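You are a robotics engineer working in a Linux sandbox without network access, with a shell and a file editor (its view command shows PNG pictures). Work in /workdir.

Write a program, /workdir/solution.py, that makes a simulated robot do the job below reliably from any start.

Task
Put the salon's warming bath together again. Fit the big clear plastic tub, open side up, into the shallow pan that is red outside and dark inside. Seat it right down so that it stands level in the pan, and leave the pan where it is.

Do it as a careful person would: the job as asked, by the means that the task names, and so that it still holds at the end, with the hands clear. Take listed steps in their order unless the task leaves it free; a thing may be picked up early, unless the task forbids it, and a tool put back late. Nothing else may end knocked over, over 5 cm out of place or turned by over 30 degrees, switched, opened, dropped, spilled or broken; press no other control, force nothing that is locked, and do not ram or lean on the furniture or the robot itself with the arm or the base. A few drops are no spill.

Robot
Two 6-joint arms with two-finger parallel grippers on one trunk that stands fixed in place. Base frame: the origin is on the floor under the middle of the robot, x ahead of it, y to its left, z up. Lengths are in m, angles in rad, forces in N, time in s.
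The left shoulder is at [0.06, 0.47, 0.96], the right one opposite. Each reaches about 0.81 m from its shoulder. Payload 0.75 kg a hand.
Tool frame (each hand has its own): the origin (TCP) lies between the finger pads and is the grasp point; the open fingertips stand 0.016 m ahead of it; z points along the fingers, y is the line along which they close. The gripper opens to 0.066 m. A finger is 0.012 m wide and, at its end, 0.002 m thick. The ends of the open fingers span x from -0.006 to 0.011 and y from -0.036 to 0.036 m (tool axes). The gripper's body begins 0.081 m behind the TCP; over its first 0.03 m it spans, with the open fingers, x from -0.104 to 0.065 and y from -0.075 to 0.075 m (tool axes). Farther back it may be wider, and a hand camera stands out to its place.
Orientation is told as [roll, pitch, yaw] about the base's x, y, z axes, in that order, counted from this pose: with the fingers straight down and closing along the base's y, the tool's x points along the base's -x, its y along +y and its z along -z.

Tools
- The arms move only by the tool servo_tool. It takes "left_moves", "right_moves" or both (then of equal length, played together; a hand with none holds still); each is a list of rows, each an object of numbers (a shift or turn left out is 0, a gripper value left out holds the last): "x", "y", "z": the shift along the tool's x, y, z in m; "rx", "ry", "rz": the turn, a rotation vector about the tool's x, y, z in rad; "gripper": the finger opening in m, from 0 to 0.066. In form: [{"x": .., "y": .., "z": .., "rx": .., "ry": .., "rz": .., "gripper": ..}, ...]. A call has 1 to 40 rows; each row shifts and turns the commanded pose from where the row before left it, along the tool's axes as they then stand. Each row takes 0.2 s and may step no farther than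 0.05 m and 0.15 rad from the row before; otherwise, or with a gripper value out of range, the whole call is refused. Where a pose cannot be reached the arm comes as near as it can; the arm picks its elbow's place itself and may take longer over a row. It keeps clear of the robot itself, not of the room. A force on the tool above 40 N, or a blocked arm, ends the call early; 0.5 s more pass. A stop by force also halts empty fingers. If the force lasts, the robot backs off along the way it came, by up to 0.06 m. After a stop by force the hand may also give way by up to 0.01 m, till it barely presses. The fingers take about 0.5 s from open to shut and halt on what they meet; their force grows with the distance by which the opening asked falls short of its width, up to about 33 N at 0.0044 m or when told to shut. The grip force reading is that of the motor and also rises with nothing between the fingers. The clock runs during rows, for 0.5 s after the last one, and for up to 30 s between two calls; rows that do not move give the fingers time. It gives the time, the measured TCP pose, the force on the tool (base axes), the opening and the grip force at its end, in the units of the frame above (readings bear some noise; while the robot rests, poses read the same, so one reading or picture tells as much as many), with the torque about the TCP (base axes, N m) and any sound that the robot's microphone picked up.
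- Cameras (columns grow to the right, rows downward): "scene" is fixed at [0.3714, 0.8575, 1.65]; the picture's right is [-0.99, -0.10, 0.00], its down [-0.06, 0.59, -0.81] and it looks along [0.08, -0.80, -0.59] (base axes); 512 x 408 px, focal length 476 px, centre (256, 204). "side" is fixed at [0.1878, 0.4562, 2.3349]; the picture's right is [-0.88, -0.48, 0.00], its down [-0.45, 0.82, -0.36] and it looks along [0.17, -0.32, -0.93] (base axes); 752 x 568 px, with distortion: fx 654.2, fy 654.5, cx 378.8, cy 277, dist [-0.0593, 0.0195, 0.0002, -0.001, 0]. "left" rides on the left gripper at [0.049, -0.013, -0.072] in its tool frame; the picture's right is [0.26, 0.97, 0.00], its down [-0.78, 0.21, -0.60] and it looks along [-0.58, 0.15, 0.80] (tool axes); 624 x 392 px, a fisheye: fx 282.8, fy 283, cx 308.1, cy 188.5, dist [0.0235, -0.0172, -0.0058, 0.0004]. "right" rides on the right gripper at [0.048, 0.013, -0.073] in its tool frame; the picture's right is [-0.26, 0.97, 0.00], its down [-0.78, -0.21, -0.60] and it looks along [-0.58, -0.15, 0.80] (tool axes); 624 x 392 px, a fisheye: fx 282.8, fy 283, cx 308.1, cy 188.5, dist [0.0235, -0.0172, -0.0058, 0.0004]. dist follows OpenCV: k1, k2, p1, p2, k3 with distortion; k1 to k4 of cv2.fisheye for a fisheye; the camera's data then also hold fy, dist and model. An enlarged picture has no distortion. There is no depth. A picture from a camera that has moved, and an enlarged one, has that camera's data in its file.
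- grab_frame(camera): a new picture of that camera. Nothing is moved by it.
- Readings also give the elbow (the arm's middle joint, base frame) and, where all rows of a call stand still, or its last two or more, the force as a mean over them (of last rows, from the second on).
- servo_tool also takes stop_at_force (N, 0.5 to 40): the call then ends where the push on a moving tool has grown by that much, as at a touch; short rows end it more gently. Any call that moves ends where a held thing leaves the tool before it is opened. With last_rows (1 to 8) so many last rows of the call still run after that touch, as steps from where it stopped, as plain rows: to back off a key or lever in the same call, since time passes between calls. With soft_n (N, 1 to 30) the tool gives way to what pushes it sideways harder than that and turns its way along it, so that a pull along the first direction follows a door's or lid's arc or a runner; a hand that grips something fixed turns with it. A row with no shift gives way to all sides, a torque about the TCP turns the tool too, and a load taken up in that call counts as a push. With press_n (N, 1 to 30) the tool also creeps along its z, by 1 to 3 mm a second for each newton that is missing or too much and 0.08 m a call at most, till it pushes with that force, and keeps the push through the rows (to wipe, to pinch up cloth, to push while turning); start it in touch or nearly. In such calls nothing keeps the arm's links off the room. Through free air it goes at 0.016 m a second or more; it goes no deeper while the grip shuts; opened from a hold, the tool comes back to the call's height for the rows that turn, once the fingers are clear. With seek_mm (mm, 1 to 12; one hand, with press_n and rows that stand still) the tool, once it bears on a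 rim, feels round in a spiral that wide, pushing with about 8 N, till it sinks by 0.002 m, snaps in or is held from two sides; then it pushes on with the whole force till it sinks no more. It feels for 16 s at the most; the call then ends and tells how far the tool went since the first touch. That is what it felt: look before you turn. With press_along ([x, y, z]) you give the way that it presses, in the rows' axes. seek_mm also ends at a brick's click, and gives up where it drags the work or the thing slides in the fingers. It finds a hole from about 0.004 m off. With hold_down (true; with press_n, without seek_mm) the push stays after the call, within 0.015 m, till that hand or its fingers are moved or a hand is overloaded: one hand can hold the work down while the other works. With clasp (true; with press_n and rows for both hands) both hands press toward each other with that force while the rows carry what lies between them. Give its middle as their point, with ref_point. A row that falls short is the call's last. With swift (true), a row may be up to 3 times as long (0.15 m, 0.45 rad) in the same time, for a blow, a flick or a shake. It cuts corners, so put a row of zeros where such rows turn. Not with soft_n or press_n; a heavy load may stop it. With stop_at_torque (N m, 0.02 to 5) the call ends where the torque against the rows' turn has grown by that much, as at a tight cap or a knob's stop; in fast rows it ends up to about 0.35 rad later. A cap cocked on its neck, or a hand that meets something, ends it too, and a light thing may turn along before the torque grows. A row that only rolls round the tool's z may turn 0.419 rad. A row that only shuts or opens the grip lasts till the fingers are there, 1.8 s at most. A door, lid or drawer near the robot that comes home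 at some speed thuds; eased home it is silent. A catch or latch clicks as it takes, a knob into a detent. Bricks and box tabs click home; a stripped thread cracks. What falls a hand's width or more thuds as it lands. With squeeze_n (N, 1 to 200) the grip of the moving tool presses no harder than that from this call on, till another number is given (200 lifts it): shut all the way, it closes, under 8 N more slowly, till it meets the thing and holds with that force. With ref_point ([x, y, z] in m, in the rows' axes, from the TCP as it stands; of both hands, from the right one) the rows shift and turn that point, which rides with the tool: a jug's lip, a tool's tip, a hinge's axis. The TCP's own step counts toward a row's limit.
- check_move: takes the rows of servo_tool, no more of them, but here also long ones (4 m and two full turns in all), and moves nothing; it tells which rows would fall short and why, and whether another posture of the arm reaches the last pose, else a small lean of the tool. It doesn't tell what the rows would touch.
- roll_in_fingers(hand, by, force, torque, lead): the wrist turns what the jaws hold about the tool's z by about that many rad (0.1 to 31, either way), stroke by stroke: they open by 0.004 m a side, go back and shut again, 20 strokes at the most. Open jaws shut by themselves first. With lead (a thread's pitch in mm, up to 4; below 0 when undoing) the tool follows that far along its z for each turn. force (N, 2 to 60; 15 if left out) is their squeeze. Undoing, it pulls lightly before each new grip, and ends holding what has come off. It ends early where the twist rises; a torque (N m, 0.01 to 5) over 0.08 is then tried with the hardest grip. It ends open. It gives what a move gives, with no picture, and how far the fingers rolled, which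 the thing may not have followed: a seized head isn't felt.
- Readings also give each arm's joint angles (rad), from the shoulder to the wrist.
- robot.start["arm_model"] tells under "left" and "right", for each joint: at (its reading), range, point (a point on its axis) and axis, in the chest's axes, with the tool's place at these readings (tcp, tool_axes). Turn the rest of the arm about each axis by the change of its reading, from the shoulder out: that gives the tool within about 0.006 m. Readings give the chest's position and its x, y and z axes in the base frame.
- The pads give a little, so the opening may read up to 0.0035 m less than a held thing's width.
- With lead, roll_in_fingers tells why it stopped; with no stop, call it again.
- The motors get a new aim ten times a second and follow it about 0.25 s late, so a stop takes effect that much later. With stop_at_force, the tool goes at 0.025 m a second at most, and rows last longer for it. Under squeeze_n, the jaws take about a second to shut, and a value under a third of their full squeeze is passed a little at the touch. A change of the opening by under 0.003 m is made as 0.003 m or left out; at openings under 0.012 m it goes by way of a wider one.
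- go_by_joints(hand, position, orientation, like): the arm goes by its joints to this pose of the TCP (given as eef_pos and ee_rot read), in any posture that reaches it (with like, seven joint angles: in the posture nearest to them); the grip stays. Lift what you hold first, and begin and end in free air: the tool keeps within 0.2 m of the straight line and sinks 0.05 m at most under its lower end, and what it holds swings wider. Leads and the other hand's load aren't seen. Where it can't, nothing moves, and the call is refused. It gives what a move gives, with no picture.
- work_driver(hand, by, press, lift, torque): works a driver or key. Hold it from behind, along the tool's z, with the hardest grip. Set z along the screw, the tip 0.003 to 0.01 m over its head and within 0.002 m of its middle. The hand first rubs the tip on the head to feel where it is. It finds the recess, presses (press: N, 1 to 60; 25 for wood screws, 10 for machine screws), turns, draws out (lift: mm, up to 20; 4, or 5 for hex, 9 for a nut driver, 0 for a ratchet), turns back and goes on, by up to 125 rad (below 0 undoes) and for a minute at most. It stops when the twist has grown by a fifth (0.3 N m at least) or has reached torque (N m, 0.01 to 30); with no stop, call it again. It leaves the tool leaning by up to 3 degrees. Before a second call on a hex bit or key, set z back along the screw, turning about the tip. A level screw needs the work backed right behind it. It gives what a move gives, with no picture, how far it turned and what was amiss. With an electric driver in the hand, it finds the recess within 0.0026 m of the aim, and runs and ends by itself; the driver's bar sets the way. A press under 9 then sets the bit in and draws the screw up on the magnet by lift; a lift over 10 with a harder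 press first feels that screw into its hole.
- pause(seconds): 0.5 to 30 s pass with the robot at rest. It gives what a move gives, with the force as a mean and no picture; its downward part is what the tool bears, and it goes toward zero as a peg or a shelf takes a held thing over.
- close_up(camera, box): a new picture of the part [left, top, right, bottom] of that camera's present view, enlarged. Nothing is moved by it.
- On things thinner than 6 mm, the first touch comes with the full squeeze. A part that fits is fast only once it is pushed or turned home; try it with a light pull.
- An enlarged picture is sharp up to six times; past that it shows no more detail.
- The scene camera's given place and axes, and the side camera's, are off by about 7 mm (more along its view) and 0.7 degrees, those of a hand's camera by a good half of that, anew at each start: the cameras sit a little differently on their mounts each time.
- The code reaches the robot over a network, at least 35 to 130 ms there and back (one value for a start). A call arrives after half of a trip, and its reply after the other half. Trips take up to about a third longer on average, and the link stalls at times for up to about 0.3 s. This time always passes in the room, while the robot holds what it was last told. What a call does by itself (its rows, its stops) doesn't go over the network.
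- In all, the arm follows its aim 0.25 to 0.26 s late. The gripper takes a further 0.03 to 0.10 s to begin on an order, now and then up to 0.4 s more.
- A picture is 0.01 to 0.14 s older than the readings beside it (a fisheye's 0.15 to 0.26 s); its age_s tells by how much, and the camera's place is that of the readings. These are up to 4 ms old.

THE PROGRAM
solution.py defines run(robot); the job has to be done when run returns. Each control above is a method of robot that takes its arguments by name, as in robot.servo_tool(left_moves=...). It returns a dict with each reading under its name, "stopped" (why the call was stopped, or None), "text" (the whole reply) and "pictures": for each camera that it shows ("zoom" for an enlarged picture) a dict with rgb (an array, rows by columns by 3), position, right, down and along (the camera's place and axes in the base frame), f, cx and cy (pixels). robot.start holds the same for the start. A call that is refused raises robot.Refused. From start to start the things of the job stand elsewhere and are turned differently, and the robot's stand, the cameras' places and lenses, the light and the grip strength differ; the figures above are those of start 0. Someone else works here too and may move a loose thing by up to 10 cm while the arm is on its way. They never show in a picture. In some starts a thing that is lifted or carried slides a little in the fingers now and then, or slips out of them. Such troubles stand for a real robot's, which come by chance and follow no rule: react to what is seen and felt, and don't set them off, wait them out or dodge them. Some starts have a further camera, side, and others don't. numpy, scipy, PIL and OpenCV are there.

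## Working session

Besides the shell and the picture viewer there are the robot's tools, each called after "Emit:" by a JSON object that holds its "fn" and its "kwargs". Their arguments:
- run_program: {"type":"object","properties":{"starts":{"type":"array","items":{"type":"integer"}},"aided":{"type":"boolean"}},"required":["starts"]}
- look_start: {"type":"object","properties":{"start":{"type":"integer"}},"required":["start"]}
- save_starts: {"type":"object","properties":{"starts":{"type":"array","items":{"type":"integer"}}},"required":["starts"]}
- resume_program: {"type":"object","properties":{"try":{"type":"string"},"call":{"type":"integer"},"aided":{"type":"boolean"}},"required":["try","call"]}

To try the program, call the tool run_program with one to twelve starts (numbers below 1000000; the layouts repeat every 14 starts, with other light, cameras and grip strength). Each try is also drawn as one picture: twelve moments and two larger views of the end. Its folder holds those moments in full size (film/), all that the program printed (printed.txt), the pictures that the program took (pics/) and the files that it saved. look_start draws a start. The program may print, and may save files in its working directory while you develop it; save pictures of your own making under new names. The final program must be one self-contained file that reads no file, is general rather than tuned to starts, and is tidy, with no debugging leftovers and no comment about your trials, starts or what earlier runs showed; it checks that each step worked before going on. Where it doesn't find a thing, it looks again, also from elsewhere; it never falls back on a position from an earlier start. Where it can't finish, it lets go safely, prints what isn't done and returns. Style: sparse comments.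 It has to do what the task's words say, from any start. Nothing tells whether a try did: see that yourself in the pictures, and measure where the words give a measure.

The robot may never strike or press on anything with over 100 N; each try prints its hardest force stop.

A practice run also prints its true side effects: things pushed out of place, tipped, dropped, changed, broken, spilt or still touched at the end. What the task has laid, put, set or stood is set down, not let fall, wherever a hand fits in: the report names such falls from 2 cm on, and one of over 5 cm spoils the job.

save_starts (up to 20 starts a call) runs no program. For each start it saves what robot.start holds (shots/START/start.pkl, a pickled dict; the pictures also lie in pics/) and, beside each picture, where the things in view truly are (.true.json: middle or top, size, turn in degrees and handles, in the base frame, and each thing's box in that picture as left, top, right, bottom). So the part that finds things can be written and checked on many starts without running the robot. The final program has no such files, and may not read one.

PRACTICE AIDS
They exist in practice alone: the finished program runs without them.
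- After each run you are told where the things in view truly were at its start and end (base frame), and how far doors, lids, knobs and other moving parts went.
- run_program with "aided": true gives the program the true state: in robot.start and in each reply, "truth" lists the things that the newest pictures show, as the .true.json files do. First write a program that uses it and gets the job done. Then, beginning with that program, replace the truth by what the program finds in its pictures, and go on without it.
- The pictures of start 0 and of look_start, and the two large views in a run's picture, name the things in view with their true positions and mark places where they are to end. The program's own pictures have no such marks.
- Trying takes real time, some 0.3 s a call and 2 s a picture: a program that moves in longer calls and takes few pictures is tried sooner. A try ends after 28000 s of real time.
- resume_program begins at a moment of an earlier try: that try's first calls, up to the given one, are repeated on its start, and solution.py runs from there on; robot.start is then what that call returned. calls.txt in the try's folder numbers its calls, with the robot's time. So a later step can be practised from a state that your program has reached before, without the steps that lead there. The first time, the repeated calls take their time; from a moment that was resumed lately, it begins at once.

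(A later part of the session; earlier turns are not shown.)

```bash
cd /workdir; ls; ls runs; wc -l dev/s1.py dev/s2.py dev/dbg.py; cat dev/s1.py
```

```text
__pycache__
dev
pics
runs
shots
solution.py
start0
view
003_start0
004_start0
005_start7
006_start12
006_start15
006_start16
006_start18
006_start25
006_start3
007_start101
007_start102
007_start98
007_start99
008_start100
008_start103
008_start104
008_start105
008_start106
008_start107
008_start108
008_start109
008_start110
008_start111
008_start98
008_start99
009_start106
009_start108
009_start112
009_start113
009_start114
009_start115
009_start117
009_start118
009_start119
009_start120
009_start98
  307 dev/s1.py
  452 dev/s2.py
   69 dev/dbg.py
  828 total
"""Fits the clear tub into the red pan."""
import cv2
import numpy as np
from scipy import ndimage as ndi
from scipy.spatial.transform import Rotation

UP = np.array([0.0, 0.0, 1.0])
COUNTER = 0.905
TUB_HEIGHT, TUB_RIM, TUB_MOUTH, TUB_FOOT, TUB_FLARE = 0.123, 0.1225, 0.114, 0.078, 0.286
PAN_HEIGHT, PAN_RIM, PAN_FLOOR = 0.0435, 0.116, 0.004
CELL = 0.003
GRID = np.dstack(np.meshgrid(np.arange(-0.1, 1.15, CELL), np.arange(-1.4, 1.4, CELL)))
SEG = 6  # sample points along each short piece of an outline


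def unit(v):
    v = np.asarray(v, float)
    return v / np.linalg.norm(v, axis=-1, keepdims=True)


def flat(v):
    return np.array([v[0], v[1], 0.0])


def apart(a, b):
    return float(np.hypot(a[0] - b[0], a[1] - b[1]))


def turn(vector):
    return cv2.Rodrigues(np.asarray(vector, float))[0]


def turn_of(matrix):
    return Rotation.from_matrix(matrix).as_rotvec()


def turn_between(a, b):
    axis = np.cross(a, b)
    return turn(axis * np.arccos(np.clip(a @ b, -1, 1)) / (np.linalg.norm(axis) + 1e-12))


def blur(image, sigma):
    return cv2.GaussianBlur(image, (0, 0), sigma)


class Pose:
    """A round thing: the middle of its foot and its axis."""

    def __init__(self, foot, axis=UP):
        self.foot, self.axis = np.array(foot, float), unit(axis)
        self.frame = turn_between(UP, self.axis)
        self.tilt = float(np.arccos(min(self.axis[2], 1.0)))

    def at(self, height):
        return self.foot + height * self.axis

    def world(self, points):
        return points @ self.frame.T + self.foot

    def local(self, points):
        return (points - self.foot) @ self.frame

    def moved(self, change, pivot):
        rotation = turn([change[3], change[4], 0])
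        return Pose(rotation @ (self.foot + change[:3] - pivot) + pivot, rotation @ self.axis)


class View:
    """A picture with its camera."""

    def __init__(self, picture, camera):
        self.picture = picture
        self.eye = np.array(picture['position'], float)
        self.axes = np.array([picture['right'], picture['down'], picture['along']], float)
        self.camera, self.on_hand = camera, camera in ('left', 'right')
        rgb = picture['rgb'].astype(np.float32)
        self.size = np.array(rgb.shape[1::-1])
        white = max(float(np.percentile(blur(rgb.mean(2), 0.8), 85)), 30.0)
        burnt = rgb[..., 0] > 251
        light = rgb[~burnt & (rgb.mean(2) > 0.7 * white)]
        if len(light):  # burnt-out pixels would pass for bluish ones
            rgb[burnt] = rgb[burnt][:, 2:] + np.percentile(light - light[:, 2:], 70, axis=0)
        self.rgb = rgb / white

    def pixels(self, points):
        c = self.picture
        x, y, z = np.moveaxis((points - self.eye) @ self.axes.T, -1, 0)
        if c.get('model') == 'fisheye':
            r = np.hypot(x, y) + 1e-9
            t = np.minimum(np.arctan2(r, z), 1.5)
            a, b = np.array([x, y]) * t * np.polyval([*c['dist'][::-1], 1], t * t) / r
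        else:
            a, b = np.clip(np.array([x, y]) / np.maximum(z, 1e-3), -3, 3)
            if c.get('dist') is not None:
                k1, k2, p1, p2, k3 = c['dist']
                r2 = np.minimum(a * a + b * b, 1.5)
                s = 1 + r2 * (k1 + r2 * (k2 + r2 * k3))
                a, b = (a * s + 2 * p1 * a * b + p2 * (r2 + 2 * a * a),
                        b * s + 2 * p2 * a * b + p1 * (r2 + 2 * b * b))
        return np.stack([c['cx'] + c['f'] * a, c['cy'] + c.get('fy', c['f']) * b], -1) - 0.5

    def colours(self, pixels, sigma):
        return cv2.remap(blur(self.rgb, sigma), pixels.astype(np.float32), None, cv2.INTER_LINEAR)

    def from_above(self, height, sigma):
        return self.colours(self.pixels(np.dstack([GRID, np.full(GRID.shape[:2], height)])), sigma)


def blueness(rgb):
    """Rises under the clear plastic, and hardly follows the counter's speckle."""
    return rgb[..., 2] - 0.75 * rgb[..., 0] - 0.25 * rgb[..., 1]


def redness(rgb):
    return np.log((rgb[..., 0] + 0.06) / (rgb[..., 1] + 0.06))


def circle(radius, height, eye=UP):
    """A circle in 36 pieces, which are shorter where it comes near to eye."""
    def points(a):
        return np.stack([radius * np.cos(a), radius * np.sin(a), np.full_like(a, height)], -1)
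    even = np.linspace(0, 2 * np.pi, 36 * SEG + 1)
    seen = np.cumsum(1 / np.linalg.norm(points(even) - eye, axis=1))
    return points(np.interp(np.linspace(seen[0], seen[-1], 36 * SEG, endpoint=False), seen, even)).reshape(36, SEG, 3)


def sides(strips, width):
    mean = ndi.uniform_filter1d(strips, width, 1, mode='nearest')
    return np.roll(mean, width // 2, 1), np.roll(mean, -(width // 2), 1)


def crest(step, low, high, width):
    step = np.maximum(step, 0)
    peak = ndi.maximum_filter1d(step, 2 * width + 1, 1) + 1e-6
    return np.clip((step - low) / (high - low), 0, 1) * (step / peak) ** 2


def ring_means(radius, width, *layers):
    """Means round a ring: of one layer, or of the outward part of two layers' vector."""
    n = int((radius + 3 * width) / CELL)
    x, y = np.meshgrid(*[np.arange(-n, n + 1) * CELL] * 2)
    r = np.hypot(x, y) + 1e-9
    ring = np.exp(-0.5 * ((r - radius) / width) ** 2)
    weights = [1] if len(layers) == 1 else [x / r, y / r]
    return sum(cv2.filter2D(np.float32(layer), -1, np.float32(w * ring / ring.sum()), borderType=cv2.BORDER_CONSTANT)
               for layer, w in zip(layers, weights))


class Tub:
    @staticmethod
    def likeness(view):
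        rgb = blur(view.from_above(COUNTER + TUB_HEIGHT, 0.8), 1.2)
        grey = rgb.mean(2)
        light = cv2.erode(np.float32((grey > 0.4) & (abs(redness(rgb)) < 0.3)), np.ones((5, 5)))
        dy, dx = np.gradient(blueness(rgb))
        calm = np.exp(-(np.hypot(*np.gradient(blur(grey, 1.5))) / 0.04) ** 2)
        weight = light * calm / (np.hypot(dx, dy) + 0.003)
        return -ring_means(TUB_RIM, 0.003, dx * weight, dy * weight)

    @staticmethod
    def outline(eye):
        """Pieces of edge seen from eye, and for each a point on its hazier side."""
        wall = TUB_FOOT + TUB_FLARE * (eye[2] - 0.004)
        rim, mouth = circle(TUB_RIM, TUB_HEIGHT - 0.001, eye), circle(TUB_MOUTH, TUB_HEIGHT, eye)
        foot = circle(TUB_FOOT, 0.003, eye)
        rim[rim[:, 0, :2] @ eye[:2] > TUB_RIM ** 2, :, 2] -= 0.002
        mouth = mouth[mouth[:, 0, :2] @ eye[:2] > TUB_MOUTH * wall]
        foot = foot[foot[:, 0, :2] @ eye[:2] > TUB_FOOT * wall]
        parts = [(rim, rim * [0.92, 0.92, 1]), (mouth, mouth * [1.08, 1.08, 1]), (foot, foot * [0.88, 0.88, 4])]
        if abs(wall) < 0.97 * np.hypot(eye[0], eye[1]):
            z = np.linspace(0.012, 0.096, 4 * SEG).reshape(4, SEG, 1)
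            for sign in (-1, 1):
                way = turn(UP * sign * np.arccos(wall / np.hypot(eye[0], eye[1]))) @ unit(flat(eye))
                side = (TUB_FOOT + TUB_FLARE * (z - 0.004)) * way + z * UP
                parts.append((side, side - 0.01 * way))
        return [np.concatenate(part) for part in zip(*parts)]

    @staticmethod
    def edge(strips):
        """The plastic makes a light background bluer and a dark one lighter."""
        bare, hazy = sides(strips, 7)
        a, b, bluer = bare.mean(2), hazy.mean(2), blueness(hazy - bare)
        slight = np.exp(-(bluer / 0.12) ** 4 - (np.log((b + 0.02) / (a + 0.02)) / 0.25) ** 4)
        on_light = crest(bluer, 0.008, 0.025, 7) * (a > 0.35) * slight
        a, b = sides(strips.mean(2), 3)
        slight = np.exp(-((b - a) / 0.35) ** 4)
        on_dark = crest(b - a, 0.015, 0.07, 3) * (a > 0.02) * np.clip((0.6 - a) / 0.15, 0, 1) * slight
        return np.maximum(on_light, on_dark)


class Pan:
    @staticmethod
    def likeness(view):
        rgb = view.from_above(COUNTER + PAN_HEIGHT, 0.4)
        red, grey = blur(redness(rgb), 0.8), rgb.mean(2)
        line = np.tanh(np.maximum(cv2.morphologyEx(red, cv2.MORPH_TOPHAT, np.ones((7, 7))) - 0.03, 0) / 0.1)
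        dark = (grey < 0.6) & (grey > 0.02) & (red < 0.25)
        return ring_means(PAN_RIM, 0.002, cv2.dilate(line, np.ones((3, 3)))) * ring_means(0.07, 0.02, dark)

    @staticmethod
    def outline(eye):
        return circle(PAN_RIM, PAN_HEIGHT), circle(PAN_RIM + 0.01, PAN_HEIGHT)

    @staticmethod
    def edge(strips):
        grey, red = sides(strips, 3)
        return crest(redness(red) - redness(grey), 0.01, 0.1, 3) * (grey.mean(2) < 0.8) * (redness(grey) < 0.35)


def edge_profiles(view, shape, pose, reach, hidden):
    """For each piece of outline in view: its place, its normal, and the edge strength across it by mm."""
    local, inner = shape.outline(pose.local(view.eye))
    points = pose.world(local)
    px = view.pixels(points)
    seen = ((px > 2) & (px < view.size - 3)).all((1, 2))
    if hidden:
        seen &= ~hidden(view.eye, points.mean(1))
    if seen.sum() < 3:
        return None
    local, points, px = local[seen], points[seen], px[seen]
    normal = unit(np.gradient(px, axis=1)[..., ::-1] * [1, -1] + 1e-9)
    normal *= np.sign(((view.pixels(pose.world(inner[seen])) - px) * normal).sum((1, 2)))[:, None, None]
    pitch = np.maximum(view.picture['f'] * 0.001 / np.linalg.norm(points.mean(1) - view.eye, axis=1), 0.6)
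    across = np.arange(-int(reach * 1000) - 10, int(reach * 1000) + 11)
    grid = px[:, :, None] + (normal * pitch[:, None, None])[:, :, None] * across[:, None]
    sigma = np.clip(np.median(np.linalg.norm(px[:, -1] - px[:, 0], axis=1)) / SEG / 2.5, 0.5, 1.5)
    strips = view.colours(grid.reshape(-1, len(across), 2), float(sigma)).reshape(len(px), SEG, -1, 3)
    strength = shape.edge(strips.mean(1))
    strength[:, :7] = strength[:, -7:] = 0
    return local[:, SEG // 2], normal[:, SEG // 2] / pitch[:, None], strength


def read_off(table, offsets):
    u = np.clip(offsets + table.shape[1] // 2, 0, table.shape[1] - 1.001)
    rows, i = np.arange(len(table)), u.astype(int)
    return table[rows, i] * (1 - (u - i)) + table[rows, i + 1] * (u - i)


def fit(views, shape, guess, spread, pivot=None, reach=0.04, hidden=None):
    """The pose near guess whose outline the views show best, and how plainly they show it.

    spread is the doubt of the guess: sideways, in height and in tilt about pivot."""
    rng = np.random.default_rng(0)
    spread = np.array(spread, float)[[0, 0, 1, 2, 2]]
    pivot = guess.foot if pivot is None else pivot
    change = np.zeros(5)
    for reach in np.geomspace(reach, 0.012, 3):
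        pose = guess.moved(change, pivot)
        nudged = [guess.moved(change + step, pivot) for step in np.eye(5) * 1e-4]
        slopes, strengths = [], []
        for view in views:
            found = edge_profiles(view, shape, pose, reach, hidden)
            if found:
                local, normal, strength = found
                shifts = view.pixels(np.array([p.world(local) for p in nudged])) - view.pixels(pose.world(local))
                slopes.append((shifts * normal).sum(2).T / 1e-4)
                strengths.append(strength)
        if not slopes:
            return guess, 0.0
        slope, strength = np.vstack(slopes), np.vstack(strengths)
        best = np.zeros((1, 5))
        for width in np.geomspace(reach * 500, 0.4, 9):
            scatter = np.linalg.inv(slope.T @ slope / len(slope) / width ** 2 + np.diag(spread ** -2.0))
            noise = rng.standard_normal((900, 5)) @ np.linalg.cholesky(scatter).T
            steps = np.vstack([best, best[rng.integers(len(best), size=900)] + noise])
            table = ndi.gaussian_filter1d(strength, max(width / 5, 0.8), 1)
            value = 2 * read_off(table, steps @ slope.T).sum(1) - 0.5 * (((change + steps) / spread) ** 2).sum(1)
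            best = steps[np.argsort(-value)[:25]]
        change = change + best[0]
    table = ndi.maximum_filter1d(strength, 3, 1)
    beside = np.r_[-12:-3, 4:13][:, None]
    plain = read_off(table, slope @ best[0]) - read_off(table, slope @ best[0] + beside).mean(0)
    return guess.moved(change, pivot), float(plain.sum() / np.sqrt(len(plain) + 10))


def peaks(score, count):
    found = []
    for _ in range(count):
        i = np.unravel_index(np.argmax(score), score.shape)
        if score[i] > 0.1:
            found.append(GRID[i])
        score = np.where(np.linalg.norm(GRID - GRID[i], axis=2) > 0.05, score, 0)
    return found


def search(views, shape, allowed):
    """The likeliest place of a thing that stands on the counter, and how plainly the views show it."""
    maps = [np.maximum(shape.likeness(view), 0) * allowed for view in views]
    spots = peaks(sum(blur(cv2.dilate(m, np.ones((7, 7))) ** 2, 2) for m in maps) ** 0.5, 3)
    for spot in sum((peaks(m, 3) for m in maps), []):
        if all(apart(spot, other) > 0.025 for other in spots):
            spots.append(spot)
    best = None, 0.0
    for spot in spots:
        guess, places, weights, plain = Pose([*spot, COUNTER]), [], [], 0.0
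        for view, likeness in zip(views, maps):
            if likeness[np.linalg.norm(GRID - spot, axis=2) < 0.035].max() < 0.1:
                continue
            spread, pivot = ((0.02, 0.005, 0.05), view.eye) if view.on_hand else ((0.02, 0.004, 0.01), None)
            pose, score = fit([view], shape, guess, spread, pivot)
            if score > 1.2 and apart(pose.foot, spot) < 0.05:
                places.append(pose.foot[:2])
                weights.append((score - 1.2) * (0.1 if view.on_hand else 1))
                plain += score - 1.2
        if places and plain + 1.2 > best[1]:
            best = Pose([*np.average(places, 0, weights), COUNTER]), plain + 1.2
    return best
```

```bash
cd /workdir; cat dev/s2.py; cat dev/dbg.py
```

```text
def best_fit(views, shape, guesses, spread, height, hidden=None):
    """Tries the first guess, and the others too unless that one is beyond doubt."""
    fits = []
    for guess in guesses:
        fits.append(fit(views, shape, guess, spread, guess.at(height), hidden=hidden))
        if fits[0][1] > 3:
            break
    return max(fits, key=lambda found: found[1])


def around(count):
    return [turn(UP * angle)[0] for angle in np.linspace(0, 2 * np.pi, count, endpoint=False)]


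def anchor(view, seen, pan):
    """Moves the view's camera so that the pan it has seen lies just where the pan is taken to be."""
    rotation = turn_between(seen.axis, pan.axis)
    view.eye = rotation @ (view.eye - seen.at(PAN_HEIGHT)) + pan.at(PAN_HEIGHT)
    view.axes = view.axes @ rotation.T


def behind(pan):
    def hidden(eye, points):
        top = pan.at(PAN_HEIGHT)
        crossing = points + (eye - points) * ((top[2] - points[:, 2]) / (eye[2] - points[:, 2]))[:, None]
        return (points[:, 2] < top[2]) & (np.linalg.norm(crossing - top, axis=1) > PAN_RIM - 0.002)
    return hidden


FINGERS_DOWN = np.diag([-1.0, 1.0, -1.0])
JOINTS = [0, 1, 3, 4, 5, 6]
OPEN, EMPTY = 0.066, 0.0012
GRIP_TILT, GRIP_RADIUS, GRIP_DEPTH = np.radians(25), 0.117, 0.028
PICK_REACH, PASS_REACH, FULL_REACH = 0.71, 0.68, 0.78
LIFT, CARRY_HEIGHT = 0.04, 0.125
PLAIN = 2.0  # least score of an outline that counts as seen


class Setback(Exception):
    """A step has not worked."""


class Arm:
    """The joints' geometry, to tell what is within easy reach."""

    def __init__(self, start, name):
        model = start['arm_model'][name]
        chest, origin = np.array(start['chest axes']).T, np.array(start['chest position'])
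        self.home, self.limits = np.array(model['at'])[JOINTS], np.array(model['range'])[JOINTS]
        self.points = np.array(model['point'])[JOINTS] @ chest.T + origin
        self.axes = unit(np.array(model['axis'])[JOINTS] @ chest.T)
        self.tcp = chest @ model['tcp'] + origin
        self.tool = Rotation.from_matrix(chest @ np.array(model['tool_axes']).T).as_matrix()
        self.least_bend = 0.72

    def forward(self, angles):
        rotation, shift, points, axes = np.eye(3), np.zeros(3), [], []
        for point, axis, angle in zip(self.points, self.axes, angles - self.home):
            points.append(rotation @ point + shift)
            axes.append(rotation @ axis)
            step = turn(axis * angle)
            shift, rotation = shift + rotation @ (point - step @ point), rotation @ step
        tcp, axes = rotation @ self.tcp + shift, np.array(axes)
        return tcp, rotation @ self.tool, np.hstack([np.cross(axes, tcp - np.array(points)), 0.2 * axes]).T

    def reaches(self, position, rotation):
        """Whether the pose is reached with the elbow still well bent."""
        heading = position - self.points[1]
        angles = np.array([np.sign(self.axes[0, 2]) * np.arctan2(heading[1], heading[0]), 0, 1.5, 0, 1.4, -1.57])
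        for _ in range(60):
            tcp, tool, jacobian = self.forward(angles)
            error = np.r_[position - tcp, 0.2 * turn_of(rotation @ tool.T)]
            if np.linalg.norm(error) < 5e-4:
                return angles[2] > self.least_bend
            step = np.linalg.solve(jacobian.T @ jacobian + 1e-4 * np.eye(6), jacobian.T @ error)
            step *= min(1, 0.3 / abs(step).max())
            angles = np.clip(angles + step, self.limits[:, 0] + 0.03, self.limits[:, 1] - 0.03)
        return False


class Hand:
    def __init__(self, robot, name):
        self.robot, self.name, self.side = robot, name, 1 if name == 'left' else -1
        self.arm = Arm(robot.start, name)
        self.shoulder = self.arm.points[1]
        self.read(robot.start)
        self.held = self.other = None
        self.lens = (robot.start['pictures'][name]['position'] - self.position) @ self.rotation

    def read(self, reply):
        self.position = np.array(reply[self.name + '_eef_pos'])
        self.rotation = Rotation.from_euler('xyz', reply[self.name + '_ee_rot']).as_matrix() @ FINGERS_DOWN
        self.opening = reply[self.name + '_opening']

    def send(self, rows):
        for i in range(0, len(rows), 40):
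            try:
                reply = self.robot.servo_tool(**{self.name + '_moves': rows[i:i + 40]})
            except self.robot.Refused as refusal:
                raise Setback(f'a move was refused: {refusal}')
            for hand in (self, self.other):
                hand.read(reply)
            for hand in (self, self.other):
                if hand.held and hand.opening < EMPTY:
                    hand.held = None
                    raise Setback('the tub has slipped out of the fingers')
            if reply['stopped']:
                self.arm.least_bend = min(self.arm.least_bend + 0.05, 0.9)
                raise Setback(f"a move was stopped: {reply['stopped']}")

    def follow(self, poses, step=0.04):
        position, rotation, rows = self.position, self.rotation, []
        for goal, goal_rotation in poses:
            twist = turn_of(rotation.T @ goal_rotation)
            count = 1 + int(max(np.linalg.norm(goal - position) / step, np.linalg.norm(twist) / 0.12))
            for _ in range(count):
                values = np.r_[(goal - position) @ rotation, twist] / count
                rows.append(dict(zip(('x', 'y', 'z', 'rx', 'ry', 'rz'), map(float, values))))
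                rotation = rotation @ turn(twist / count)
            position = goal
        self.send(rows + [{}])

    def go(self, position, rotation, step=0.04, within=0.003, tries=3):
        """The soft joints leave the tool short of its aim, so what is left over is sent again."""
        for _ in range(tries):
            self.follow([(position, rotation)], step)
            if np.linalg.norm(self.position - position) < within:
                break

    def set_fingers(self, opening):
        self.send([{'gripper': opening}, {}, {}])

    def look(self):
        return View(self.robot.grab_frame(camera=self.name)['pictures'][self.name], self.name)

    @property
    def tub(self):
        return Pose(self.position + self.rotation @ self.held.foot, self.rotation @ self.held.axis)

    @tub.setter
    def tub(self, pose):
        foot, axis = (pose.foot - self.position) @ self.rotation, pose.axis @ self.rotation
        self.held = Pose(foot, axis)

    def heading(self, point):
        """The way from the gripped wall to the tub's middle: outward from the shoulder, aslant if that is cramped."""
        for angle in np.radians(np.arange(0, 90, 5)):
            inward = turn(-UP * self.side * angle) @ unit(flat(point - self.shoulder))
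            if apart(point - GRIP_RADIUS * inward, self.shoulder) > 0.195:
                break
        return inward

    def grip_rotation(self, inward):
        """Fingers along the tub's wall, closing across it, with the camera facing the tub."""
        z = np.sin(GRIP_TILT) * inward - np.cos(GRIP_TILT) * UP
        y = self.side * (np.cos(GRIP_TILT) * inward + np.sin(GRIP_TILT) * UP)
        return np.stack([np.cross(y, z), y, z], 1)

    def eased(self, position, rotation, pivot):
        """The pose, leaned about pivot as little as keeps the arm from stretching out."""
        axis = np.cross(unit(flat(position - self.shoulder)), UP)
        for angle in np.radians(np.arange(0, 21)):
            lean = turn(axis * angle)
            pose = pivot + lean @ (position - pivot), lean @ rotation
            if self.arm.reaches(pose[0] + 0.012 * UP, pose[1]):
                return pose
        return position, rotation

    def over_rim(self, tub, depth):
        inward = self.heading(tub.foot)
        rim = tub.world(TUB_HEIGHT * UP - GRIP_RADIUS * inward)
        rotation = tub.frame @ self.grip_rotation(inward)
        return self.eased(rim + depth * rotation[:, 2], rotation, rim)

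    def bearing(self, foot):
        """The tool's pose that has the held tub upright with its foot there."""
        inward = self.heading(foot)
        rotation = self.grip_rotation(inward)
        rotation = turn_between(rotation @ self.held.axis, UP) @ rotation
        return self.eased(foot - rotation @ self.held.foot, rotation, foot - TUB_FOOT * inward)

    def back_off(self):
        self.go(self.position - 0.11 * self.rotation[:, 2], self.rotation, step=0.02, within=0.02, tries=2)

    def let_go(self):
        self.held = None
        self.set_fingers(OPEN)
        self.back_off()

    def withdraw(self):
        if EMPTY < self.opening < OPEN - 0.004:
            self.set_fingers(OPEN)
        if self.position[2] < COUNTER + 0.19:
            self.back_off()
        self.hover(0.0)

    def hover(self, bearing):
        """Goes high above the counter and looks down, that far to its own side of straight ahead."""
        swing = turn(UP * self.side * bearing)
        self.go(flat(self.shoulder) + swing @ [0.32, 0, 1.21], swing @ turn([0, -0.2, 0]) @ FINGERS_DOWN, within=0.03)

    def watch(self, point):
        """Points the camera at point from high up, clear of the other arm."""
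        way = turn(UP * self.side * 0.44) @ unit(flat(point - self.shoulder))
        eye = self.shoulder + way * np.clip(apart(point, self.shoulder) - 0.7, 0.3, 0.38) + 0.32 * UP
        y = unit(np.cross(UP, point - eye))
        z = turn(y * 0.47) @ unit(point - eye)
        rotation = np.stack([np.cross(y, z), y, z], 1)
        self.go(eye - rotation @ self.lens, rotation, within=0.03)


class Job:
    """The hand nearer to the pan places the tub; the other fetches it if need be, and then watches."""

    def __init__(self, robot):
        self.robot = robot
        self.hands = left, right = Hand(robot, 'left'), Hand(robot, 'right')
        left.other, right.other = right, left
        self.first_views = [View(picture, name) for name, picture in robot.start['pictures'].items()]
        self.fixed_views = [view for view in self.first_views if not view.on_hand]
        self.in_reach = np.any([np.linalg.norm(GRID - hand.shoulder[:2], axis=2) < 0.9 for hand in self.hands], 0)
        self.pan = self.placer = self.helper = self.watch_view = self.origin = None
        self.pan_lost, self.at_pan, self.misses = True, False, 0

    @property
    def seat(self):
        return self.pan.at(PAN_FLOOR)

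    def fresh_views(self):
        names = [view.camera for view in self.fixed_views] + ['left', 'right']
        return [View(self.robot.grab_frame(camera=name)['pictures'][name], name) for name in names]

    def find(self, shape, views):
        """Searches the counter, and again from other places if the thing does not show."""
        pose, score = search(views or self.fresh_views(), shape, self.in_reach)
        for bearing in (-0.35, 0.1, -0.75, 0.6):
            if score > 3:
                break
            self.watch_view = None
            for hand in self.hands:
                if not hand.held:
                    hand.hover(bearing)
            pose, score = search(self.fresh_views(), shape, self.in_reach)
        if score <= 3:
            raise Setback(f'the {shape.__name__.lower()} is nowhere to be seen')
        return pose

    def close_up(self, view):
        points = np.vstack([circle(0.18, -0.02), circle(0.18, 0.23)]).reshape(-1, 3) + self.pan.foot
        px = np.clip(view.pixels(points), 0, view.size)
        box = [int(value) for value in (*px.min(0), *px.max(0))]
        if min(box[2] - box[0], box[3] - box[1]) < 20:
            return None
        zoom = View(self.robot.close_up(camera=view.camera, box=box)['pictures']['zoom'], view.camera)
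        zoom.eye, zoom.axes = view.eye, view.axes
        return zoom

    def see_pan(self, view):
        """The pan as this view shows it: a hand's camera may point amiss, and the pan may have been moved."""
        if view.on_hand:
            step = 0.07 * np.linalg.norm(self.pan.foot - view.eye)
            shifts, spread = [step * way @ view.axes for way in around(6)], (0.02, 0.02, 0.06)
        else:
            shifts, spread = [step * way for way in around(6) for step in (0.05, 0.09)], (0.02, 0.008, 0.012)
        guesses = [Pose(self.pan.foot + shift) for shift in (0, *shifts)]
        return best_fit([view], Pan, guesses, spread, PAN_HEIGHT)

    def pan_views(self):
        """Fresh views of the pan, each set right by the pan's rim."""
        if self.watch_view is None:
            self.helper.watch(self.pan.at(0.07))
            self.watch_view = self.helper.look()
        views = [self.close_up(view) for view in (*self.fixed_views, self.watch_view)] + [self.placer.look()]
        fits = [(view, *self.see_pan(view)) for view in views if view]
        fits = [(view, seen) for view, seen, score in fits if score > PLAIN]
        if not fits:
            self.pan_lost = True
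            raise Setback('the pan is no longer where it was')
        steady = [seen.at(PAN_HEIGHT) for view, seen in fits if not view.on_hand]
        if steady:
            self.pan = Pose(flat(np.mean(steady, 0)) + COUNTER * UP)
        for view, seen in fits:
            anchor(view, seen, self.pan)
            if view.camera == self.helper.name:
                self.watch_view.eye, self.watch_view.axes = view.eye, view.axes
        return [view for view, _ in fits]

    def tub_in_pan(self):
        """The tub as it stands in the pan or leans on its rim, if it does."""
        views = self.pan_views()
        leaning = [Pose(self.seat + 0.045 * way + 0.02 * UP, UP - 0.25 * way) for way in around(6)]
        tub, score = best_fit(views, Tub, [Pose(self.seat), *leaning], (0.015, 0.01, 0.1), TUB_HEIGHT / 2,
                              behind(self.pan))
        return tub if score > PLAIN else None

    def tub_over_pan(self):
        views, tub = self.pan_views(), self.placer.tub
        shifted = [Pose(tub.foot + 0.04 * way, tub.axis) for way in around(6)]
        tub, score = best_fit(views, Tub, [tub, *shifted], (0.015, 0.012, 0.1), TUB_HEIGHT / 2, behind(self.pan))
        if score < PLAIN:
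            raise Setback('the tub does not show over the pan')
        return tub

    def seated(self, tub):
        return tub.tilt < np.radians(3) and apart(tub.foot, self.seat) < 0.02 and tub.foot[2] - self.seat[2] < 0.007

    def sight_rim(self, hand, tub, spread, least=PLAIN):
        tub, score = fit([hand.look()], Tub, tub, spread, hand.position, max(2 * spread[0], 0.012))
        if score < least - 0.25 * min(self.misses, 3):
            self.misses += 1
            raise Setback('the tub is no longer where it was')
        return tub

    def grip(self, hand, tub, spread):
        """Brings the open fingers astride the rim, looking again at each stage, and shuts them."""
        if hand.opening < OPEN - 0.004:
            hand.set_fingers(OPEN)
        for depth, step in ((-0.09, 0.04), (-0.04, 0.02)):
            for _ in range(3):
                hand.go(*hand.over_rim(tub, depth), step=step)
                tub, spread = self.sight_rim(hand, tub, spread), (0.012, 0.005, 0.03)
                if np.linalg.norm(hand.over_rim(tub, depth)[0] - hand.position) < 0.018:
                    break
            else:
                raise Setback('the fingers do not get to the rim')
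        hand.go(*hand.over_rim(tub, GRIP_DEPTH), step=0.015, within=0.002)
        self.sight_rim(hand, tub, (0.004, 0.003, 0.02), least=1.7)
        hand.set_fingers(0.0)
        if not EMPTY < hand.opening < 0.016:
            raise Setback('the fingers have missed the wall')
        hand.tub, self.misses = tub, 0

    def check_hold(self, hand):
        """Takes note of how the tub now hangs in the fingers."""
        tub, score = fit([hand.look()], Tub, hand.tub, (0.008, 0.006, 0.1), hand.position, 0.025)
        if score > 1.4:
            hand.tub = tub

    def pick(self, tub):
        near = self.at_pan or apart(tub.foot, self.placer.shoulder) < PICK_REACH
        hand = self.placer if near else self.helper
        if apart(tub.foot, hand.shoulder) > FULL_REACH and not self.at_pan:
            raise Setback('the tub is out of reach')
        if self.origin is None or apart(tub.foot, self.origin) > 0.03:
            self.misses = 0
        self.origin = tub.foot
        if hand is self.helper:
            self.watch_view = None
        self.grip(hand, tub, (0.025, 0.008, 0.06))
        hand.go(*hand.bearing(hand.tub.foot + LIFT * UP), step=0.01, within=0.006)
        self.check_hold(hand)

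    def hand_over(self):
        helper, placer = self.helper, self.placer
        spot = flat(placer.shoulder) + PASS_REACH * unit(flat(self.origin - placer.shoulder))
        helper.go(*helper.bearing(spot + (COUNTER + LIFT) * UP), step=0.02, within=0.005)
        self.check_hold(helper)
        self.grip(placer, helper.tub, (0.025, 0.015, 0.08))
        helper.let_go()
        helper.hover(0.0)
        self.check_hold(placer)

    def carry(self):
        """Lifts the tub clear of the pan's handle and brings it over the pan, a little short of the middle."""
        hand, start = self.placer, self.placer.tub.foot
        end = self.seat - 0.02 * unit(flat(self.seat - hand.shoulder))
        if apart(start, self.seat) < 0.06:
            hand.go(*hand.bearing(flat(start) + (COUNTER + 0.07) * UP), step=0.015, within=0.008)
            return
        path = np.linspace(start, end, 2 + int(apart(start, end) / 0.12))
        path[:, 2] = COUNTER + CARRY_HEIGHT
        for point in path[1:-1]:
            point -= max(apart(point, hand.shoulder) - 0.65, 0) * unit(flat(point - hand.shoulder))
        hand.go(*hand.bearing(path[0]), step=0.015, within=0.008)
        self.at_pan = True
        hand.follow([hand.bearing(point) for point in path[1:]], step=0.03)
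        hand.go(*hand.bearing(path[-1] - 0.025 * UP), step=0.015, within=0.006)

    def lower(self):
        """Lowers the tub by stages, centring it on the pan by sight, and lets go once it stands."""
        hand = self.placer
        for _ in range(8):
            hand.tub = tub = self.tub_over_pan()
            gap = tub.foot[2] - TUB_FOOT * np.sin(tub.tilt) - self.seat[2]
            off = apart(tub.foot, self.seat)
            if gap < 0.005 and off < 0.014:
                hand.let_go()
                return
            height = 0.07 if off > 0.04 else 0.025 if off > 0.01 or gap > 0.04 else -0.002
            hand.go(*hand.bearing(self.seat + height * UP), step=0.008, within=0.002, tries=2)
        raise Setback('the tub does not go down into the pan')

    def advance(self):
        """Does the next step; true once the tub is seen to stand in the pan."""
        views, self.first_views = self.first_views, None
        if self.pan_lost:
            self.pan, self.pan_lost = self.find(Pan, views), False
        if self.placer is None:
            self.placer, self.helper = sorted(self.hands, key=lambda hand: apart(hand.shoulder, self.pan.foot))
        if self.placer.held:
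            self.carry()
            self.lower()
        elif self.helper.held:
            self.hand_over()
        else:
            tub = self.tub_in_pan() if self.at_pan else None
            if tub and self.seated(tub):
                return True
            tub = tub or self.find(Tub, views)
            self.at_pan = apart(tub.foot, self.seat) < 0.1
            self.pick(tub)
        return False

    def clear_hands(self):
        self.watch_view = None
        for hand in self.hands:
            if not hand.held:
                hand.withdraw()

    def put_down(self):
        """Sets a tub that is still held down in the pan, or else where it was picked up."""
        if self.placer and self.placer.held:
            self.carry()
        for hand in self.hands:
            if hand.held:
                place = self.seat if hand is self.placer else self.origin
                hand.go(*hand.bearing(place + LIFT * UP), step=0.015)
                hand.go(*hand.bearing(place), step=0.008, tries=2)
                hand.let_go()


def run(robot):
    job = Job(robot)
    trouble, shaken, done = 'the tub does not stand level in the pan', False, False
    for _ in range(16):
        try:
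            if shaken:
                job.clear_hands()
            shaken, done = False, job.advance()
            if done:
                break
        except Setback as setback:
            trouble, shaken = str(setback), True
            print('Setback:', trouble)
    try:
        job.put_down()
        job.clear_hands()
    except Setback as setback:
        print('The hands may not be clear:', setback)
    print('The tub stands level in the pan.' if done else f'Not done, the tub is not seen seated in the pan: {trouble}')


# ---- development wrapper ----
import pickle as _pickle
_LOG = []
_TR = []
_print = print
def print(*a):
    t = ' '.join(map(str, a)); _TR.append(t)
    if not t.startswith((' ', '#')) or 'STOPPED' in t: _print(t[:200])
_last = {}
_run, _fit, _search = run, fit, search
def _t(name):
    for t in _last.get('truth', []):
        if t['name'] == name: return t
def _truth():
    t = _t('clear plastic tub')
    return f"TRUE {np.round(np.array(t['centre'])*1000)} tilt {t['tilt']} foot {t['foot_top_z'][0]}" if t else ''
class _Rec:
    def __init__(s, r): s._r = r; s.start = r.start; s.Refused = r.Refused; s.n = 0; _LOG.append(('start', {}, dict(r.start))); _last.update(r.start)
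    def __getattr__(s, k):
        f = getattr(s._r, k)
        def g(**a):
            o = f(**a); s.n += 1
            _LOG.append((k, a, {x: y for x, y in o.items() if x != 'text' or o['stopped']}))
            if o.get('pictures') and 'truth' in o: _last['truth'] = o['truth']
            if o.get('stopped'): print('   STOPPED', s.n, o['stopped'], o['text'][:600])
            _last['n'] = s.n
            return o
        return g
_quiet = [0]
_best = best_fit
def best_fit(views, shape, guesses, spread, height, hidden=None):
    _quiet[0] = 1; p, h = _best(views, shape, guesses, spread, height, hidden); _quiet[0] = 0
    c = height; guess = guesses[0]
    print(f"   #{_last.get('n')} best {shape.__name__} {'+'.join(v.camera for v in views)} {h:.1f} at {np.round(p.at(c)*1000)} d {np.round((p.at(c)-guess.at(c))*1000)} axis {np.degrees(p.axis[:2]).round(1)}", _truth() if shape is Tub else '')
    return p, h
def fit(views, shape, guess, spread, pivot=None, reach=0.04, hidden=None):
    p, h = _fit(views, shape, guess, spread, pivot, reach, hidden)
    if not _quiet[0]:
        c = TUB_HEIGHT / 2 if shape is Tub else PAN_HEIGHT
        if shape is Tub or h < 3: print(f"   #{_last.get('n')} fit {shape.__name__} {'+'.join(v.camera for v in views)} {h:.1f} at {np.round(p.at(c)*1000)} d {np.round((p.at(c)-guess.at(c))*1000)} axis {np.degrees(p.axis[:2]).round(1)}", _truth() if shape is Tub else '')
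    return p, h
def search(views, shape, allowed):
    _quiet[0] = 1; p, h = _search(views, shape, allowed); _quiet[0] = 0
    print(f"   #{_last.get('n')} search {shape.__name__} {h:.1f}", p.foot.round(3) if p else None, _truth() if shape is Tub else '')
    return p, h
def _trace(cls, name):
    f = getattr(cls, name)
    def g(self, *a, **k):
        print(f"#{_last.get('n')} {name}", getattr(self, 'name', ''), getattr(a[0], 'name', '') if a else '')
        return f(self, *a, **k)
    setattr(cls, name, g)
for _n in ('pick', 'hand_over', 'carry', 'lower'): _trace(Job, _n)
for _n in ('let_go',): _trace(Hand, _n)
_go = Hand.go
def _g(self, position, rotation, *a, **k):
    _go(self, position, rotation, *a, **k)
    o = _LOG[-1][2]
    print(f"      go {self.name} {position.round(3)} err {np.round((self.position-position)*1000)} {np.degrees(turn_of(self.rotation@rotation.T)).round()} tilt {np.degrees(np.arccos(-self.rotation[2,2])):.0f} open {self.opening} F {o[self.name+'_wrist_force']} el {o[self.name+'_joint angles'][3]}")
Hand.go = _g
def run(robot):
    np.set_printoptions(suppress=True, linewidth=200)
    r = _Rec(robot)
    if NOSIDE(r.start):
        r.start = dict(r.start); r.start['pictures'] = {k: v for k, v in r.start['pictures'].items() if k != 'side'}; print('side dropped')
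    try: _run(r)
    finally: _pickle.dump(_LOG, open('log.pkl', 'wb')); open('trace.txt', 'w').write('\n'.join(_TR) + '\n')
def NOSIDE(s): return int(abs(s['pictures']['scene']['position'][0]) * 1e4) % 2 == 1
```

```bash
cd /workdir; grep -B4 -A3 Setback runs/009*/trace.txt | cut -c1-230; grep -h "best Pan" runs/009*/trace.txt | awk '{print $4, $5}' | sort | awk '{a[$1]=a[$1]" "$2} END{for(k in a) print k, a[k]}'
```

```text
runs/009_start106/trace.txt-      go left [0.25  0.378 1.11 ] err [-2. -1.  0.] [-0.  0. -0.] tilt 25 open 0.066 F [5.3, -4.5, 7.9] el 2.087
runs/009_start106/trace.txt-   #2 fit Tub left 3.0 at [398. 319. 953.] d [  9.   9. -13.] axis [-1.6 -4.1] TRUE [390. 297. 966.] tilt 0 foot 0.905
runs/009_start106/trace.txt-      go left [0.272 0.365 1.051] err [1. 1. 1.] [-0. -0.  0.] tilt 26 open 0.066 F [0.6, 1.9, 5.9] el 2.257
runs/009_start106/trace.txt-   #5 fit Tub left 0.7 at [432. 326. 956.] d [34.  7.  3.] axis [-2.2 -5.4] TRUE [450. 263. 966.] tilt 0 foot 0.905
runs/009_start106/trace.txt:Setback: the tub is no longer where it was
runs/009_start106/trace.txt-      go left [0.227 0.378 1.151] err [  2.  -4. -10.] [ 1.  1. -0.] tilt 24 open 0.066 F [4.1, 0.4, -8.6] el 1.976
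runs/009_start106/trace.txt-      go left [0.38 0.47 1.21] err [-3.  4.  7.] [-1. -1. -0.] tilt 12 open 0.066 F [-10.7, -0.2, -16.0] el 1.208
runs/009_start106/trace.txt-      go right [ 0.38 -0.47  1.21] err [-3. -3. -8.] [1. 1. 0.] tilt 10 open 0.066 F [-4.8, 1.7, -7.6] el 1.267
--
runs/009_start118/trace.txt-      go left [0.234 0.309 1.11 ] err [0. 1. 0.] [-0.  0.  0.] tilt 25 open 0.0661 F [4.6, -7.1, 8.1] el 2.047
runs/009_start118/trace.txt-   #2 fit Tub left 2.9 at [347. 199. 972.] d [ 0. -4.  6.] axis [1.1 3.7] TRUE [349. 200. 966.] tilt 0 foot 0.905
runs/009_start118/trace.txt-      go left [0.253 0.298 1.066] err [-1. -0. -2.] [-0.  0. -0.] tilt 27 open 0.0661 F [-0.9, 3.7, 3.3] el 2.192
runs/009_start118/trace.txt-   #5 fit Tub left 0.7 at [342. 226. 977.] d [-6. 27.  5.] axis [0.4 4.1] TRUE [419. 259. 966.] tilt 0 foot 0.905
runs/009_start118/trace.txt:Setback: the tub is no longer where it was
runs/009_start118/trace.txt-      go left [0.22  0.337 1.162] err [ 3. -2. -6.] [1. 1. 0.] tilt 26 open 0.0661 F [1.7, -4.1, -7.3] el 1.911
runs/009_start118/trace.txt-      go left [0.38 0.47 1.21] err [-3. -1.  5.] [-1. -1. -0.] tilt 12 open 0.0661 F [-10.1, -1.1, -13.8] el 1.223
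runs/009_start118/trace.txt-      go right [ 0.38 -0.47  1.21] err [-2.  2.  1.] [-0.  0.  0.] tilt 11 open 0.0661 F [-12.5, 0.0, -14.0] el 1.229
--
runs/009_start120/trace.txt-      go left [0.256 0.377 1.11 ] err [0. 1. 0.] [-0.  0.  0.] tilt 25 open 0.0661 F [6.9, -5.5, 7.7] el 2.079
runs/009_start120/trace.txt-   #2 fit Tub left 3.0 at [393. 315. 959.] d [-4.  4. -7.] axis [-1.1 -2.9] TRUE [390. 297. 966.] tilt 0 foot 0.905
runs/009_start120/trace.txt-      go left [0.269 0.366 1.057] err [-1. -1. -0.] [-0. -0. -0.] tilt 25 open 0.0661 F [0.0, 1.9, 6.1] el 2.243
runs/009_start120/trace.txt-   #5 fit Tub left 0.3 at [399. 320. 962.] d [7. 5. 2.] axis [-1.4 -2.1] TRUE [457. 233. 966.] tilt 0 foot 0.905
runs/009_start120/trace.txt:Setback: the tub is no longer where it was
runs/009_start120/trace.txt-      go left [0.223 0.379 1.157] err [ 3. -2. -9.] [ 1.  1. -0.] tilt 24 open 0.0661 F [4.7, 0.1, -8.1] el 1.948
runs/009_start120/trace.txt-      go left [0.38 0.47 1.21] err [-4.  2.  6.] [-1. -1. -0.] tilt 12 open 0.0661 F [-12.8, -1.4, -15.7] el 1.22
runs/009_start120/trace.txt-      go right [ 0.38 -0.47  1.21] err [-3.  1.  0.] [ 0.  0. -0.] tilt 11 open 0.0661 F [-11.8, 0.8, -12.5] el 1.234
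side  2.4 2.5 2.7 2.8 2.8 2.9 2.9 2.9 2.9 3.0 3.0 3.1 3.1 3.1 3.2 3.2 3.5 3.6 4.1 4.1 4.3
left  3.6 3.6 3.6 3.7 3.7 3.7 3.7 3.7 3.7 3.7 3.8 3.8 3.8 3.8 3.8 3.8 3.9 4.0 4.0 4.0 4.0 4.0 4.0 4.0 4.0 4.0 4.1 4.1 4.1 4.1 4.1 4.1 4.1 4.1 4.1 4.1 4.2 4.2 4.2 4.3 4.4 4.4 4.6 4.9 5.1
scene  2.8 2.8 2.8 2.9 3.0 3.0 3.0 3.0 3.1 3.2 3.2 3.3 3.4 3.4 3.5 3.5 3.5 3.5 3.6 3.7 3.7 3.7 3.8 3.9 3.9 3.9 3.9 3.9 3.9 3.9 3.9 3.9 3.9 3.9 3.9 4.0 4.0 4.0 4.0 4.0 4.0 4.1 4.1 4.2 4.3
right  1.0 1.0 1.1 1.2 1.2 1.2 1.2 1.2 1.2 1.3 1.3 1.3 1.3 1.3 1.3 1.3 1.3 1.4 1.4 1.4 1.4 1.4 1.4 1.5 1.5 1.5 1.5 1.5 1.6 1.6 1.6 1.6 1.6 1.9 2.0 2.0 2.1 2.1 2.2 2.2 2.2 2.2 2.3 2.3 2.4
```

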